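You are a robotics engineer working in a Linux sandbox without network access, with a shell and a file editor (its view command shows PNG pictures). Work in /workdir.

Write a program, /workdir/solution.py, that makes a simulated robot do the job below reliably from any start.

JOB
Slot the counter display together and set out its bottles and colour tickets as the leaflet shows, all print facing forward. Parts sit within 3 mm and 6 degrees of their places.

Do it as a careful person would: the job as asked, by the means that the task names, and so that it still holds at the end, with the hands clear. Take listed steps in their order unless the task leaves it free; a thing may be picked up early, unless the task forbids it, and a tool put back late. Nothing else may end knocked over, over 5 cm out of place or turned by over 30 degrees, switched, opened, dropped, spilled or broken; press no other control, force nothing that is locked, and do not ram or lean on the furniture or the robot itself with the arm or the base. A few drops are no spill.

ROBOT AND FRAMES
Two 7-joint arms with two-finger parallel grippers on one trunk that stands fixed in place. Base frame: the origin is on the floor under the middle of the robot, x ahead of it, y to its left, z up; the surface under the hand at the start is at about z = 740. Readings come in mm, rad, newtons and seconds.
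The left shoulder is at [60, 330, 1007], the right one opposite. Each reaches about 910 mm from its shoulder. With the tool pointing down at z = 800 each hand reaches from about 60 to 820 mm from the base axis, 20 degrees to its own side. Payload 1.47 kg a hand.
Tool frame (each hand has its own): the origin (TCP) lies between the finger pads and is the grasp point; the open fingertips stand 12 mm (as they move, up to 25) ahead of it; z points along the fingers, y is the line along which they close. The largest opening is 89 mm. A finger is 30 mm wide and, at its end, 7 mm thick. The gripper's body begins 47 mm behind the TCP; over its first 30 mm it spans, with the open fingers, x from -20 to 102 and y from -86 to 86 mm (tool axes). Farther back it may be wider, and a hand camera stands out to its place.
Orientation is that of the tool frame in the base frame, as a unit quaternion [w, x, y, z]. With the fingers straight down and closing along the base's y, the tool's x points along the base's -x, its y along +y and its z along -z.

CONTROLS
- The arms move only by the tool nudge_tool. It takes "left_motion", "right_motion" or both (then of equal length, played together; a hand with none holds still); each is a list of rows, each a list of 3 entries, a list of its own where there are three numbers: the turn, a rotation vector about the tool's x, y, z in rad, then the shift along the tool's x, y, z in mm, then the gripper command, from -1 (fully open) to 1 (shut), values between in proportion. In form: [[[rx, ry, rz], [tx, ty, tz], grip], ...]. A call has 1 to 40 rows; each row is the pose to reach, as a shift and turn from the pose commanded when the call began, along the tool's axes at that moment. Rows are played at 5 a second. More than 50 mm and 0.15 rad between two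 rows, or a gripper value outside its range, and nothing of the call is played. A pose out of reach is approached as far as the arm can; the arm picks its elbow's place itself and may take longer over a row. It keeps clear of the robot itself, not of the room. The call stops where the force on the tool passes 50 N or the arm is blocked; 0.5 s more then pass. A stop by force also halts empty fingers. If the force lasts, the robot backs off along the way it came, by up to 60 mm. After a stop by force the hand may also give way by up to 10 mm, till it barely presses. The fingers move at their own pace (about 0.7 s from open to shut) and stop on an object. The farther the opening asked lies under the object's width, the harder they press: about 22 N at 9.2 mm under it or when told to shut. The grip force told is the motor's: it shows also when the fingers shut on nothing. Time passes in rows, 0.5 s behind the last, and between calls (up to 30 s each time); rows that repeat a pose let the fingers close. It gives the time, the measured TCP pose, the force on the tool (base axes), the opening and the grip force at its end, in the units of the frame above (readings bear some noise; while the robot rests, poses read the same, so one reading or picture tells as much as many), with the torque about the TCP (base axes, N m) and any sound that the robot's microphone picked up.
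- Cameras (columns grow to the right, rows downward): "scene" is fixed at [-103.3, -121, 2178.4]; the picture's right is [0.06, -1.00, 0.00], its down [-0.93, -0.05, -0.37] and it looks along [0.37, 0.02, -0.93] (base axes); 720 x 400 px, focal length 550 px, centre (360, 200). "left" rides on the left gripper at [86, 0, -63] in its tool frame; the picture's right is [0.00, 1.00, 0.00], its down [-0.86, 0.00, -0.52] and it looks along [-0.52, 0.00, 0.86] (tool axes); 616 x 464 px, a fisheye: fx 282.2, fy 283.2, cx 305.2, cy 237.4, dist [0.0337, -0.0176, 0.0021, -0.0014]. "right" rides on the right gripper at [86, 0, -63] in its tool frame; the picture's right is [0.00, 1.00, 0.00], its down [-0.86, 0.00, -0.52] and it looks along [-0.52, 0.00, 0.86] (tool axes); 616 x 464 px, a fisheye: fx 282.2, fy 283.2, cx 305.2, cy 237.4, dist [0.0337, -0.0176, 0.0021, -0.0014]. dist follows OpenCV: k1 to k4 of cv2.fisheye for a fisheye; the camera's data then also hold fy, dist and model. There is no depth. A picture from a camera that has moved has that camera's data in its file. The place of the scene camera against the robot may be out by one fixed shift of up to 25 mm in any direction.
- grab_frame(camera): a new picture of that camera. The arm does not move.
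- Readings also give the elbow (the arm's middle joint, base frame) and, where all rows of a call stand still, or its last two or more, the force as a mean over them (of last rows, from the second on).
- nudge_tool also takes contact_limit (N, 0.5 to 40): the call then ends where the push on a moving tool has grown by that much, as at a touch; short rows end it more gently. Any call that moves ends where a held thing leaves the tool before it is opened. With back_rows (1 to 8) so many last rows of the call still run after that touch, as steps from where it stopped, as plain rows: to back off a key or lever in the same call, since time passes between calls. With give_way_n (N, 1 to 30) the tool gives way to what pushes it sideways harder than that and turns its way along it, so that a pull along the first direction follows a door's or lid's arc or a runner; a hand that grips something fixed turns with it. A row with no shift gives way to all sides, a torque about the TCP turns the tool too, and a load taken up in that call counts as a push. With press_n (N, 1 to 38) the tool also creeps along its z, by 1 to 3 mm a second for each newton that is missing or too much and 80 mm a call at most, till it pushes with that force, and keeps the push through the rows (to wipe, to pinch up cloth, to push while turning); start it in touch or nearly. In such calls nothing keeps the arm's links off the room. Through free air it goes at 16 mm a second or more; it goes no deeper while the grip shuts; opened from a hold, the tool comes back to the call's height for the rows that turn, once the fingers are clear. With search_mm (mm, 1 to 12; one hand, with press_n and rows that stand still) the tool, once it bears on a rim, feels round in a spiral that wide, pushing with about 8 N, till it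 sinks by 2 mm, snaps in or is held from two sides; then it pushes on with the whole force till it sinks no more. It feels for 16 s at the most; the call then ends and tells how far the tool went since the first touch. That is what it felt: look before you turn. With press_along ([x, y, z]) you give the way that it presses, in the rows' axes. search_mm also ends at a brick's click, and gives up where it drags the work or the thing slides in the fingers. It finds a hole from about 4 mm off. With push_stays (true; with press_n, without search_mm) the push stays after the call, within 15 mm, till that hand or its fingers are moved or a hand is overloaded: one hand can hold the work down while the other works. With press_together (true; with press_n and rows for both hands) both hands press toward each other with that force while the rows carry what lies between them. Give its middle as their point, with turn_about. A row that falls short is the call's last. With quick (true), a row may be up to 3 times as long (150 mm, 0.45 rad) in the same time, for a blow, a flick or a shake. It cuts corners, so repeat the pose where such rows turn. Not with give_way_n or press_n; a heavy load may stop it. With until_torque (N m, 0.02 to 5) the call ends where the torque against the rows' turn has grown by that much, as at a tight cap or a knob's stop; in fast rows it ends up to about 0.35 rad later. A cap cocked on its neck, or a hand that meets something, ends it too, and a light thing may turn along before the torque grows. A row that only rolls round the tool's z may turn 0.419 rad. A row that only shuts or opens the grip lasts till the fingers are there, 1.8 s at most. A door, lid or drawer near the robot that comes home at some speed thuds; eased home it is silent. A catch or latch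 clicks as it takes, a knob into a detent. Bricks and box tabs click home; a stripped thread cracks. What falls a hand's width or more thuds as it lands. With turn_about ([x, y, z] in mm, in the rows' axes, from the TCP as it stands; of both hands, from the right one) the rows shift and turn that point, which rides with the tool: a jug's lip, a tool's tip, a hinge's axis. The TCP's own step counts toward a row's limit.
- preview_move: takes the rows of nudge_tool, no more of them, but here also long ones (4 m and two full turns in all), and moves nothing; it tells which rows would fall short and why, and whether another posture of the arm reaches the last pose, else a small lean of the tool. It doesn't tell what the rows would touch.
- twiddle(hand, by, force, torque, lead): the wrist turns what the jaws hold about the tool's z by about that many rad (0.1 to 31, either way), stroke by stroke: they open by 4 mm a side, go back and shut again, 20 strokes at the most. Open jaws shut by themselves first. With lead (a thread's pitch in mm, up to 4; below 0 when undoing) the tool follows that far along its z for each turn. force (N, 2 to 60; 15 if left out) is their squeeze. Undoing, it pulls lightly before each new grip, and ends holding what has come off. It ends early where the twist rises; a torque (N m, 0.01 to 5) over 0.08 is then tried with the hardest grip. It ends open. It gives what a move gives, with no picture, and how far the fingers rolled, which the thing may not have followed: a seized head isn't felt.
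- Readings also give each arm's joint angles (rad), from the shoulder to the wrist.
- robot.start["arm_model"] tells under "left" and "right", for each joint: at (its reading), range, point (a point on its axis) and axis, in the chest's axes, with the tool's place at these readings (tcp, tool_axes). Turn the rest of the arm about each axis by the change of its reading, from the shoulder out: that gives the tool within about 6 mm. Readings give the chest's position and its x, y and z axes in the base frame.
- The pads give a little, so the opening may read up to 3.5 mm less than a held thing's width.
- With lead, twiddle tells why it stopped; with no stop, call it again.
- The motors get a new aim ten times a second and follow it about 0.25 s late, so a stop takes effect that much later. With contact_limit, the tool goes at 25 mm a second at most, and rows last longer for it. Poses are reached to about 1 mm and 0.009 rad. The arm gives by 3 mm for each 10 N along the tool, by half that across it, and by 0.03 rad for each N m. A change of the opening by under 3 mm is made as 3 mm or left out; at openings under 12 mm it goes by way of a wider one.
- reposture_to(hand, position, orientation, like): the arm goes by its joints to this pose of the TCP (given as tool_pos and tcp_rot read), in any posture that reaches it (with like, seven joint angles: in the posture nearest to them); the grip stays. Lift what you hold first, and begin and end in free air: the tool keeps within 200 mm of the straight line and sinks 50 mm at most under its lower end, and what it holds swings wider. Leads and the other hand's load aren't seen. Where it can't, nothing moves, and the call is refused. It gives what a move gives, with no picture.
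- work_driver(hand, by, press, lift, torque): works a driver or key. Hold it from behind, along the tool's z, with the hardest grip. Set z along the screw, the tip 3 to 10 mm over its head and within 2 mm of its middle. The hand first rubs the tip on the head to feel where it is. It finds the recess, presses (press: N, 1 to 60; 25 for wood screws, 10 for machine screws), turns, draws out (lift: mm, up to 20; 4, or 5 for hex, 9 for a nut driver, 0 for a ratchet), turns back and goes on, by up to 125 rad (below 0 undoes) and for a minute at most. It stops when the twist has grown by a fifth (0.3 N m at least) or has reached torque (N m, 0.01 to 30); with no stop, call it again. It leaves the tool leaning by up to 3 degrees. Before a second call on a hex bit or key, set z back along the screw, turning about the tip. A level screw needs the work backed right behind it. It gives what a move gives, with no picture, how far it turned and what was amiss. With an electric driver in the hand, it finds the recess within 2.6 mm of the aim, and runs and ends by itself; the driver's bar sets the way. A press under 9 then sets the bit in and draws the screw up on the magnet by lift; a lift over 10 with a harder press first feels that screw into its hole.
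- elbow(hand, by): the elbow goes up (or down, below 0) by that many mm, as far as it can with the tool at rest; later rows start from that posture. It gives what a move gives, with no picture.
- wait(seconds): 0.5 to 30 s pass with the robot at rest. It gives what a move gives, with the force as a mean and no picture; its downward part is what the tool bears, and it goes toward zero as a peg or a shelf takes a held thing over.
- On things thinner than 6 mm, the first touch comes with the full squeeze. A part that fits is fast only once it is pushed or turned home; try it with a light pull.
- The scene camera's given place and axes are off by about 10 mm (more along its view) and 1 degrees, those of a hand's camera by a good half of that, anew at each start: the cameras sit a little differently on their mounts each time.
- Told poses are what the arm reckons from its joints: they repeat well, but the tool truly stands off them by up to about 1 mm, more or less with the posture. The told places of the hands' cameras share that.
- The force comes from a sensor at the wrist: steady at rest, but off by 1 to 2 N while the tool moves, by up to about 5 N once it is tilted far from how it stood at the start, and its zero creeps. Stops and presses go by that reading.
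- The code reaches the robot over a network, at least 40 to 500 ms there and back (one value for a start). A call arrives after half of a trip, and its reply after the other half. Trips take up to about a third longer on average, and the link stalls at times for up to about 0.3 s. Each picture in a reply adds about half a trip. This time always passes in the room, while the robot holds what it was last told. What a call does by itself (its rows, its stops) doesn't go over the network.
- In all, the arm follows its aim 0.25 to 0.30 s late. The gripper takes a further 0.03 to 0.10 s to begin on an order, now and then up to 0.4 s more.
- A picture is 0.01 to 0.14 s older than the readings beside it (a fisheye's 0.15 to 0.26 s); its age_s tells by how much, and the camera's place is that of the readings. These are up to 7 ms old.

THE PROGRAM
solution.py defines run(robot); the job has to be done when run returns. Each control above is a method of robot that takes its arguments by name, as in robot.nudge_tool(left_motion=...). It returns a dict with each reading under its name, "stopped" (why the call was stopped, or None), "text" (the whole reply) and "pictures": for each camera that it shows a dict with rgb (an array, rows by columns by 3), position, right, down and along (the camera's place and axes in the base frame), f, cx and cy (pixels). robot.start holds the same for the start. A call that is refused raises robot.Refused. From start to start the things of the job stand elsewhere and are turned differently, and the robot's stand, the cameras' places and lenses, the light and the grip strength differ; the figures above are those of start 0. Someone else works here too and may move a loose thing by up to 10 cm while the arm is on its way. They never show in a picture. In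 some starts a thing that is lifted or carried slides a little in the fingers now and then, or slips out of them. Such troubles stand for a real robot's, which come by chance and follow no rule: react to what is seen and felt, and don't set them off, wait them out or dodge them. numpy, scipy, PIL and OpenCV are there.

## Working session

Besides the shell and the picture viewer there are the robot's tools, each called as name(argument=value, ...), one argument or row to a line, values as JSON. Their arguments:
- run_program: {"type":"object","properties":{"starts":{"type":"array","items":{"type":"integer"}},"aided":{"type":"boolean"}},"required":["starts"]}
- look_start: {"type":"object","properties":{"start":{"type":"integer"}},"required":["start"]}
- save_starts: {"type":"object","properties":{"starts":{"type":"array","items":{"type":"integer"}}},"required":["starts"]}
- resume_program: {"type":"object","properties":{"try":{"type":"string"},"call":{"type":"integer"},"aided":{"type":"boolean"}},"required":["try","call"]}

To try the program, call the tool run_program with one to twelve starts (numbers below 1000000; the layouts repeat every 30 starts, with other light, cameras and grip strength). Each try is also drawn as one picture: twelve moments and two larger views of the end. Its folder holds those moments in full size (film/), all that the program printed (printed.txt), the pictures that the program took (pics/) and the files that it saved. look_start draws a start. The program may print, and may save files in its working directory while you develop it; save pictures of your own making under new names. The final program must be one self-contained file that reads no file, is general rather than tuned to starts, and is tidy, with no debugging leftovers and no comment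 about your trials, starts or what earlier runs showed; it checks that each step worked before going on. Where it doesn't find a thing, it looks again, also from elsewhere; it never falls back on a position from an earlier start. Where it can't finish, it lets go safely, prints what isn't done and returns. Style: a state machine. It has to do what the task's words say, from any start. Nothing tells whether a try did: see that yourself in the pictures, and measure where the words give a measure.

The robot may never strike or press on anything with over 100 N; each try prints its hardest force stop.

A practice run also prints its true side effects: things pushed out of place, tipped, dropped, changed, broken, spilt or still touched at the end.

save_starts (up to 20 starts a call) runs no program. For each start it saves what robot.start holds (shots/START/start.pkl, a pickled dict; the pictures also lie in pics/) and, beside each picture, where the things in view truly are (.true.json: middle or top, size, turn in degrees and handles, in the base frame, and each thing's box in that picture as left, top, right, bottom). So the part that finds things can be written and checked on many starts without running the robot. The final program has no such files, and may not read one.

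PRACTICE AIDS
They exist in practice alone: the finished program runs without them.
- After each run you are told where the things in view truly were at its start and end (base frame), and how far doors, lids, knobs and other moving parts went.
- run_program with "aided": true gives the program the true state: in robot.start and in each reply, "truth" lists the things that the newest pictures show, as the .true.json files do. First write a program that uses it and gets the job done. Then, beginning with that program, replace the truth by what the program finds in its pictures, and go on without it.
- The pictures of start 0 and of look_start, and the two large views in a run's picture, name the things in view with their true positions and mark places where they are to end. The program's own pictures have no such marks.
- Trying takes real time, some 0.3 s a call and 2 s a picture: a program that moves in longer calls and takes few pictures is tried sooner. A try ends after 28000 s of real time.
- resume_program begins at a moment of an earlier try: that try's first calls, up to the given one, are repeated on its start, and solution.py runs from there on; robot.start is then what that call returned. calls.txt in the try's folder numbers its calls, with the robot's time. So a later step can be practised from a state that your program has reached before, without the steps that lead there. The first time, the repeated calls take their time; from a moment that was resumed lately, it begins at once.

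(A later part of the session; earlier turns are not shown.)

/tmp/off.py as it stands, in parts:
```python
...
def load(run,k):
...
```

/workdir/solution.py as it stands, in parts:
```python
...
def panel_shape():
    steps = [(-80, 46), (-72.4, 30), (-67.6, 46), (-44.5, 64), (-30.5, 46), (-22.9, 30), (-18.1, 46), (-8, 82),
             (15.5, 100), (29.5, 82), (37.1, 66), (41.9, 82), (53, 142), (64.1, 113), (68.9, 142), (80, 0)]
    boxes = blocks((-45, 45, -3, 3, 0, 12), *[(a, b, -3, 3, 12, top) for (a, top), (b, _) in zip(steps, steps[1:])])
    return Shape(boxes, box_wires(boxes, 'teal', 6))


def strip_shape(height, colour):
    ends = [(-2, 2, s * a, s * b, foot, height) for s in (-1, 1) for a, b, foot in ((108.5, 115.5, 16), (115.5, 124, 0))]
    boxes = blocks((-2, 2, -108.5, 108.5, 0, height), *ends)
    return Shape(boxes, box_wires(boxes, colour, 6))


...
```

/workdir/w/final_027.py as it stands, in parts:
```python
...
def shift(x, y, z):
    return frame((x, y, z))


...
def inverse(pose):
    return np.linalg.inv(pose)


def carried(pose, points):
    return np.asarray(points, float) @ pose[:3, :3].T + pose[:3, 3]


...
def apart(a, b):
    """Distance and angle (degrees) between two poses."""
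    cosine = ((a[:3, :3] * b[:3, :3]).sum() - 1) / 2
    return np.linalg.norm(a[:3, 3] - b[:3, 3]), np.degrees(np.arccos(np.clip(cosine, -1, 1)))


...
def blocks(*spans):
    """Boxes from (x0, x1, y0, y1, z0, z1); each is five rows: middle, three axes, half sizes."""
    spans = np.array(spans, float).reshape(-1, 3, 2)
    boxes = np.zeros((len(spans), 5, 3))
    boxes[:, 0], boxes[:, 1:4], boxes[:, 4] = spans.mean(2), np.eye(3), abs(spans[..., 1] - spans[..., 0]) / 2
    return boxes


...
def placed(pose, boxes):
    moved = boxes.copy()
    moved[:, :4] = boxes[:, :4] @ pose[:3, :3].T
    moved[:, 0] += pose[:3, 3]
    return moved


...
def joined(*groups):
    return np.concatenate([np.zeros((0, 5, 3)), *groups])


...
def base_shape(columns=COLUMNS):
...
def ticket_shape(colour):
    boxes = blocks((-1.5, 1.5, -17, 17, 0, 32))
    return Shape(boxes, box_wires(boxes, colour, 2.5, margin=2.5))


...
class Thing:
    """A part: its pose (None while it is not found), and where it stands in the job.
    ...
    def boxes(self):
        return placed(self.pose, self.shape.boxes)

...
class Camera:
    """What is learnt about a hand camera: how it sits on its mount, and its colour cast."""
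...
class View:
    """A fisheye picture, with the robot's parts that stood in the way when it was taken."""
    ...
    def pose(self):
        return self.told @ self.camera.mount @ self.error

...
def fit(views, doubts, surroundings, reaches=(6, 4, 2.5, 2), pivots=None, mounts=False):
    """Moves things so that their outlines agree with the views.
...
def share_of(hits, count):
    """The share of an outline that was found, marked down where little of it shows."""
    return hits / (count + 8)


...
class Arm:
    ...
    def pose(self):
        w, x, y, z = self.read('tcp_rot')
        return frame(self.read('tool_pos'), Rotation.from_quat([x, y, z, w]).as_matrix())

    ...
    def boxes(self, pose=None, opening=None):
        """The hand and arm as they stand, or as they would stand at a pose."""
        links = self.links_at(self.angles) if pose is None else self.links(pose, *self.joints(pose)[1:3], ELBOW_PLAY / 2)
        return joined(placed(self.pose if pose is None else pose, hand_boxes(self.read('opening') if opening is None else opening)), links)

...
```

```bash
cd /workdir/w && cat > measure.py <<'E'
"""measure tickets (last pictures) and the rear rail (last pictures that show it) against the base"""
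import sys,glob,json,numpy as np
from PIL import Image
import final_027 as S
np.set_printoptions(suppress=True,precision=1,linewidth=200)
B=json.load(open('bases.json'))
def pic(p):
    c=json.load(open(p[:-4]+'.json')); c['rgb']=np.array(Image.open(p).convert('RGB')); return c
for s in sys.argv[1:]:
    d=f'/workdir/runs/027_start{s}'
    P=sorted([p for p in glob.glob(d+'/pics/*.png') if 'scene' not in p],key=lambda p:int(p.split('/')[-1].split('_')[0]))
    cam={h:S.Camera(pic([p for p in P if h in p][0])) for h in('left','right')}
    V=lambda p:S.View(pic(p),cam['left' if 'left' in p else 'right'],S.blocks((0,1,0,1,0,1)))
    base=S.Thing('base','base',S.base_shape(),'white'); bx,by=B[str(int(s)%30)]; base.pose=S.shift(bx,by,766.8)
    early=[V(p) for p in P[2:17]]
    dz={base:np.array([1.5,1.5,1,.002,.002,.004])}
    for base.shape,r in((S.base_shape(columns=()),(14,9,6,4,3,2)),(S.base_shape(),(2,2))):
        sh=S.share_of(*S.fit(early,dz,lambda t:S.joined(),r,mounts=True)[base])
    T=[S.Thing(c,'ticket',S.ticket_shape(c),c,lettering=(22,11,3)) for c in S.ORDER]
    seats=[base.pose@S.shift(S.TICKET_X,y,-S.TICKET_DEPTH) for y in S.COLUMNS]
    for t,p in zip(T,seats): t.pose=p
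    upper=S.placed(base.pose,S.blocks((-63,80,-124,124,2,46)))
    sur=lambda th:S.joined(upper,*[t.boxes() for t in [base,*T] if t is not th])
    res=S.fit([V(p) for p in P[-2:]],{base:S.FIXED,**{t:np.array([1.5,3,4,.1,.1,.05]) for t in T}},sur,(5,4,2.5,2))
    out=[]
    for t,p in zip(T,seats):
        off=S.inverse(p)@t.pose; mid=S.carried(off,(0,0,16))-(0,0,16)
        out.append(f'{t.name} {np.linalg.norm(mid):.1f}mm {S.apart(p,t.pose)[1]:.1f}deg ({S.share_of(*res[t]):.2f})')
    print(s,f'cal {sh:.2f} |',' | '.join(out),flush=True)
E
timeout 550 python measure.py $(seq 154 165)
cd /workdir; python - <<'E'
from PIL import Image
import glob
ims=[]
for s in (155,158,160,163):
    F=sorted(glob.glob(f'runs/027_start{s}/film/*.png'))
    print(s,[f.split('/')[-1] for f in F],Image.open(F[0]).size)
E
```

```text
154 cal 0.96 | amber 1.2mm 1.3deg (0.84) | blue 0.8mm 1.8deg (0.86) | white 0.2mm 3.1deg (0.60) | black 0.4mm 0.9deg (0.80)
155 cal 0.93 | amber 1.1mm 1.9deg (0.83) | blue 0.5mm 1.1deg (0.85) | white 0.4mm 1.0deg (0.80) | black 0.7mm 1.7deg (0.82)
156 cal 0.94 | amber 0.9mm 2.5deg (0.75) | blue 0.8mm 1.6deg (0.81) | white 1.7mm 1.6deg (0.83) | black 1.2mm 1.9deg (0.81)
157 cal 0.94 | amber 2.1mm 1.7deg (0.77) | blue 0.7mm 2.4deg (0.83) | white 0.7mm 0.9deg (0.81) | black 0.6mm 2.5deg (0.83)
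158 cal 0.95 | amber 0.9mm 2.5deg (0.83) | blue 0.8mm 1.2deg (0.85) | white 0.6mm 2.1deg (0.69) | black 0.5mm 1.6deg (0.83)
159 cal 0.95 | amber 0.9mm 1.8deg (0.83) | blue 0.8mm 1.4deg (0.83) | white 1.2mm 1.0deg (0.70) | black 0.9mm 2.1deg (0.83)
160 cal 0.93 | amber 1.4mm 2.2deg (0.83) | blue 1.3mm 1.6deg (0.85) | white 0.9mm 0.6deg (0.75) | black 1.4mm 1.5deg (0.82)
161 cal 0.93 | amber 2.5mm 1.9deg (0.82) | blue 2.6mm 1.7deg (0.83) | white 1.0mm 2.9deg (0.83) | black 1.3mm 1.6deg (0.82)
162 cal 0.94 | amber 1.6mm 1.7deg (0.82) | blue 1.3mm 1.2deg (0.84) | white 0.7mm 1.7deg (0.69) | black 1.0mm 2.3deg (0.82)
163 cal 0.95 | amber 1.6mm 1.9deg (0.82) | blue 1.2mm 1.1deg (0.85) | white 0.8mm 0.7deg (0.81) | black 1.0mm 1.9deg (0.83)
164 cal 0.96 | amber 1.3mm 1.1deg (0.85) | blue 0.7mm 0.3deg (0.85) | white 0.5mm 1.1deg (0.77) | black 0.5mm 1.1deg (0.81)
165 cal 0.93 | amber 1.2mm 1.5deg (0.77) | blue 1.2mm 0.5deg (0.85) | white 0.8mm 2.4deg (0.79) | black 0.7mm 1.1deg (0.83)
155 ['00_0s.png', '01_53s.png', '02_100s.png', '03_193s.png', '04_307s.png', '05_470s.png', '06_723s.png', '07_893s.png', '08_1099s.png', '09_1352s.png', '10_1665s.png', '11_2012s.png'] (640, 400)
158 ['00_0s.png', '01_54s.png', '02_101s.png', '03_196s.png', '04_307s.png', '05_426s.png', '06_654s.png', '07_848s.png', '08_1046s.png', '09_1289s.png', '10_1504s.png', '11_1816s.png'] (640, 400)
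160 ['00_0s.png', '01_41s.png', '02_98s.png', '03_173s.png', '04_272s.png', '05_383s.png', '06_588s.png', '07_809s.png', '08_998s.png', '09_1169s.png', '10_1442s.png', '11_1637s.png'] (640, 400)
163 ['00_0s.png', '01_57s.png', '02_94s.png', '03_182s.png', '04_255s.png', '05_396s.png', '06_546s.png', '07_792s.png', '08_927s.png', '09_1149s.png', '10_1342s.png', '11_1585s.png'] (640, 400)
```

```bash
cd /workdir/w && cat > measure2.py <<'E'
import sys,glob,json,numpy as np,cv2
from PIL import Image,ImageDraw
import final_027 as S
np.set_printoptions(suppress=True,precision=1,linewidth=200)
B=json.load(open('bases.json'))
def pic(p):
    c=json.load(open(p[:-4]+'.json')); c['rgb']=np.array(Image.open(p).convert('RGB')); return c
tiles=[]
for s in sys.argv[1:]:
    d=f'/workdir/runs/027_start{s}'
    P=sorted([p for p in glob.glob(d+'/pics/*.png') if 'scene' not in p],key=lambda p:int(p.split('/')[-1].split('_')[0]))
    cam={h:S.Camera(pic([p for p in P if h in p][0])) for h in('left','right')}
    V=lambda p:S.View(pic(p),cam['left' if 'left' in p else 'right'],S.blocks((0,1,0,1,0,1)))
    base=S.Thing('base','base',S.base_shape(),'white'); bx,by=B[str(int(s)%30)]; base.pose=S.shift(bx,by,766.8)
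    early=[V(p) for p in P[2:17]]
    for base.shape,r in((S.base_shape(columns=()),(14,9,6,4,3,2)),(S.base_shape(),(2,2))):
        S.fit(early,{base:np.array([1.5,1.5,1,.002,.002,.004])},lambda t:S.joined(),r,mounts=True)
    rail=S.Thing('rear rail','strip',S.strip_shape(32,'green'),'green'); seat=base.pose@S.shift(S.PANEL_X+39.5,0,38)
    panels=S.joined(*[S.placed(base.pose@S.shift(S.PANEL_X,y,-12),S.panel_shape().boxes) for y in(S.SIDE,-S.SIDE)])
    good=[]
    for p in P[25:90]:
        v=V(p); rail.pose=seat
        h,n=S.fit([v],{base:S.FIXED,rail:S.FIRM},lambda t:panels,(3,2))[rail]
        if n>40 and h/n>.55: good.append(p)
    use=good[-4:]; rail.pose=seat; views=[V(p) for p in use]
    res=S.fit(views,{base:S.FIXED,rail:S.LOOSE},lambda t:panels,(5,4,2.5,2))
    off=S.inverse(seat)@rail.pose
    print(s,[u.split('/')[-1] for u in use],'off',S.carried(off,(0,0,16))-(0,0,16),'deg',round(S.apart(seat,rail.pose)[1],1),'share',round(S.share_of(*res[rail]),2),flush=True)
    t=Image.open(use[-1]).convert('RGB'); ImageDraw.Draw(t).text((4,4),s,fill=(255,255,0)); tiles.append(np.array(t))
Image.fromarray(np.vstack([np.hstack(tiles[:2]),np.hstack(tiles[2:4])])).save('a.png')
E
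timeout 550 python measure2.py 155 158 160 163; cd /workdir; md5sum solution.py; grep -c "" solution.py; grep -n -E "open\(|truth|pickle|sleep|import " solution.py; grep -n "#" solution.py | cut -c1-170
```

```text
155 ['434_right.png', '440_left.png', '441_right.png', '468_right.png'] off [ 0.5  1.6 -0.9] deg 1.5 share 0.64
158 ['430_left.png', '431_right.png', '449_right.png', '455_right.png'] off [ 0.  -0.   0.2] deg 1.4 share 0.77
160 ['441_left.png', '442_right.png', '459_right.png', '465_right.png'] off [ 0.2 -0.1 -0.9] deg 1.1 share 0.83
163 ['423_right.png', '430_left.png', '431_right.png', '450_right.png'] off [ 0.6  0.2 -0.7] deg 1.4 share 0.77
9b247ee3244d822a82dd6438fe4066c2  solution.py
2376
8:import functools
9:import itertools
11:import cv2
12:import numpy as np
13:from scipy.ndimage import distance_transform_edt
14:from scipy.spatial.transform import Rotation
17:# ---------------------------------------------------------------- poses and boxes
176:# ---------------------------------------------------------------- the kit
293:# The work place, from the base's top as it is first found: where the holders are, and what must not be touched.
344:# ---------------------------------------------------------------- pictures
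346:# Hue, its spread (degrees), and the least saturation of each colour.
600:# ---------------------------------------------------------------- fallen parts
711:# ---------------------------------------------------------------- the arms
1056:# ---------------------------------------------------------------- places and grasps
1433:# ---------------------------------------------------------------- the job
1435:# How far off a thing may be before it is fitted: shifts and turns in its own frame.
1446:# A picture or a plan that gives no usable numbers is dealt with like any other trouble.
1502:    # ---- the room
1563:    # ---- looking
1811:    # ---- states: getting ready
1901:    # ---- states: one thing
2293:    # ---- states: trouble and the end
```

View /workdir/w/a.png

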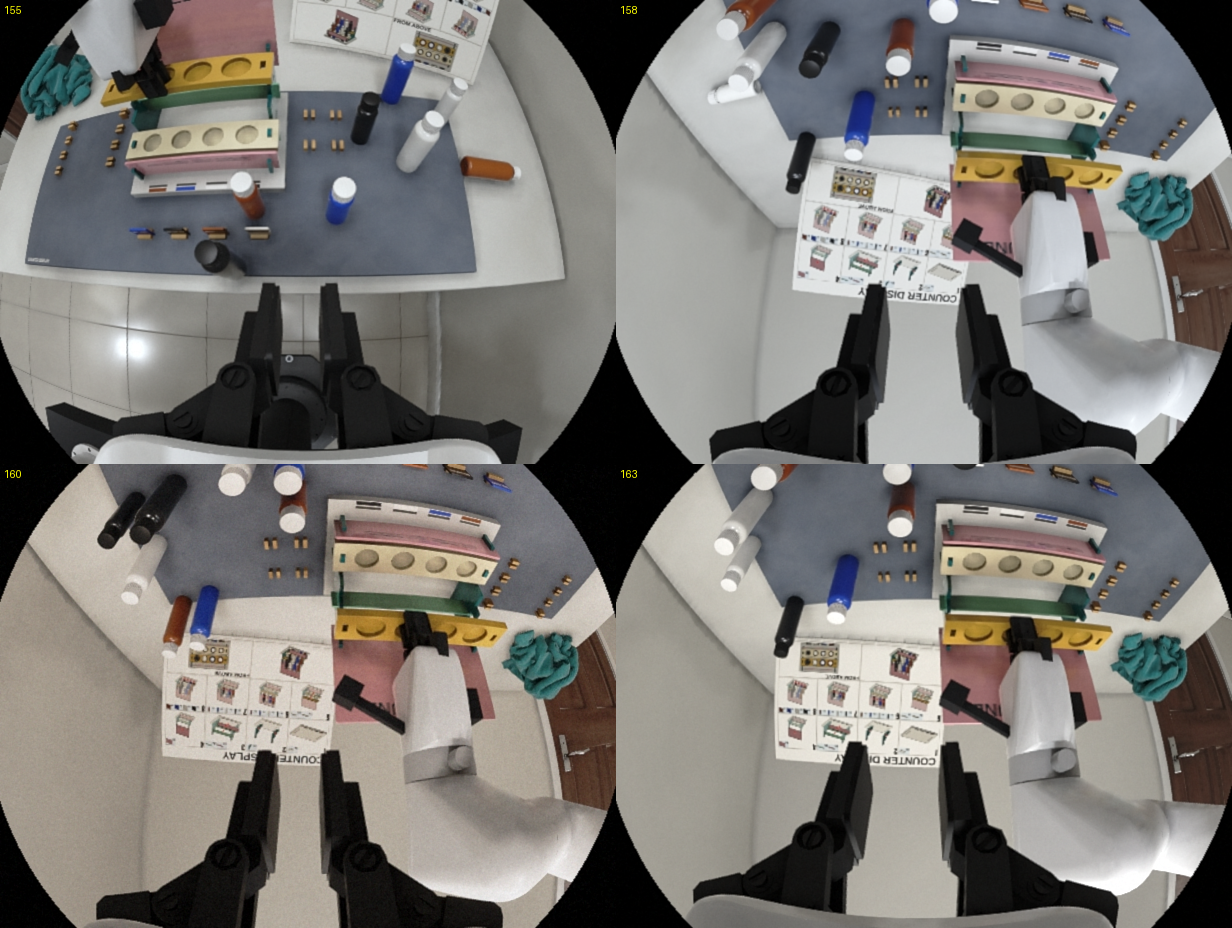

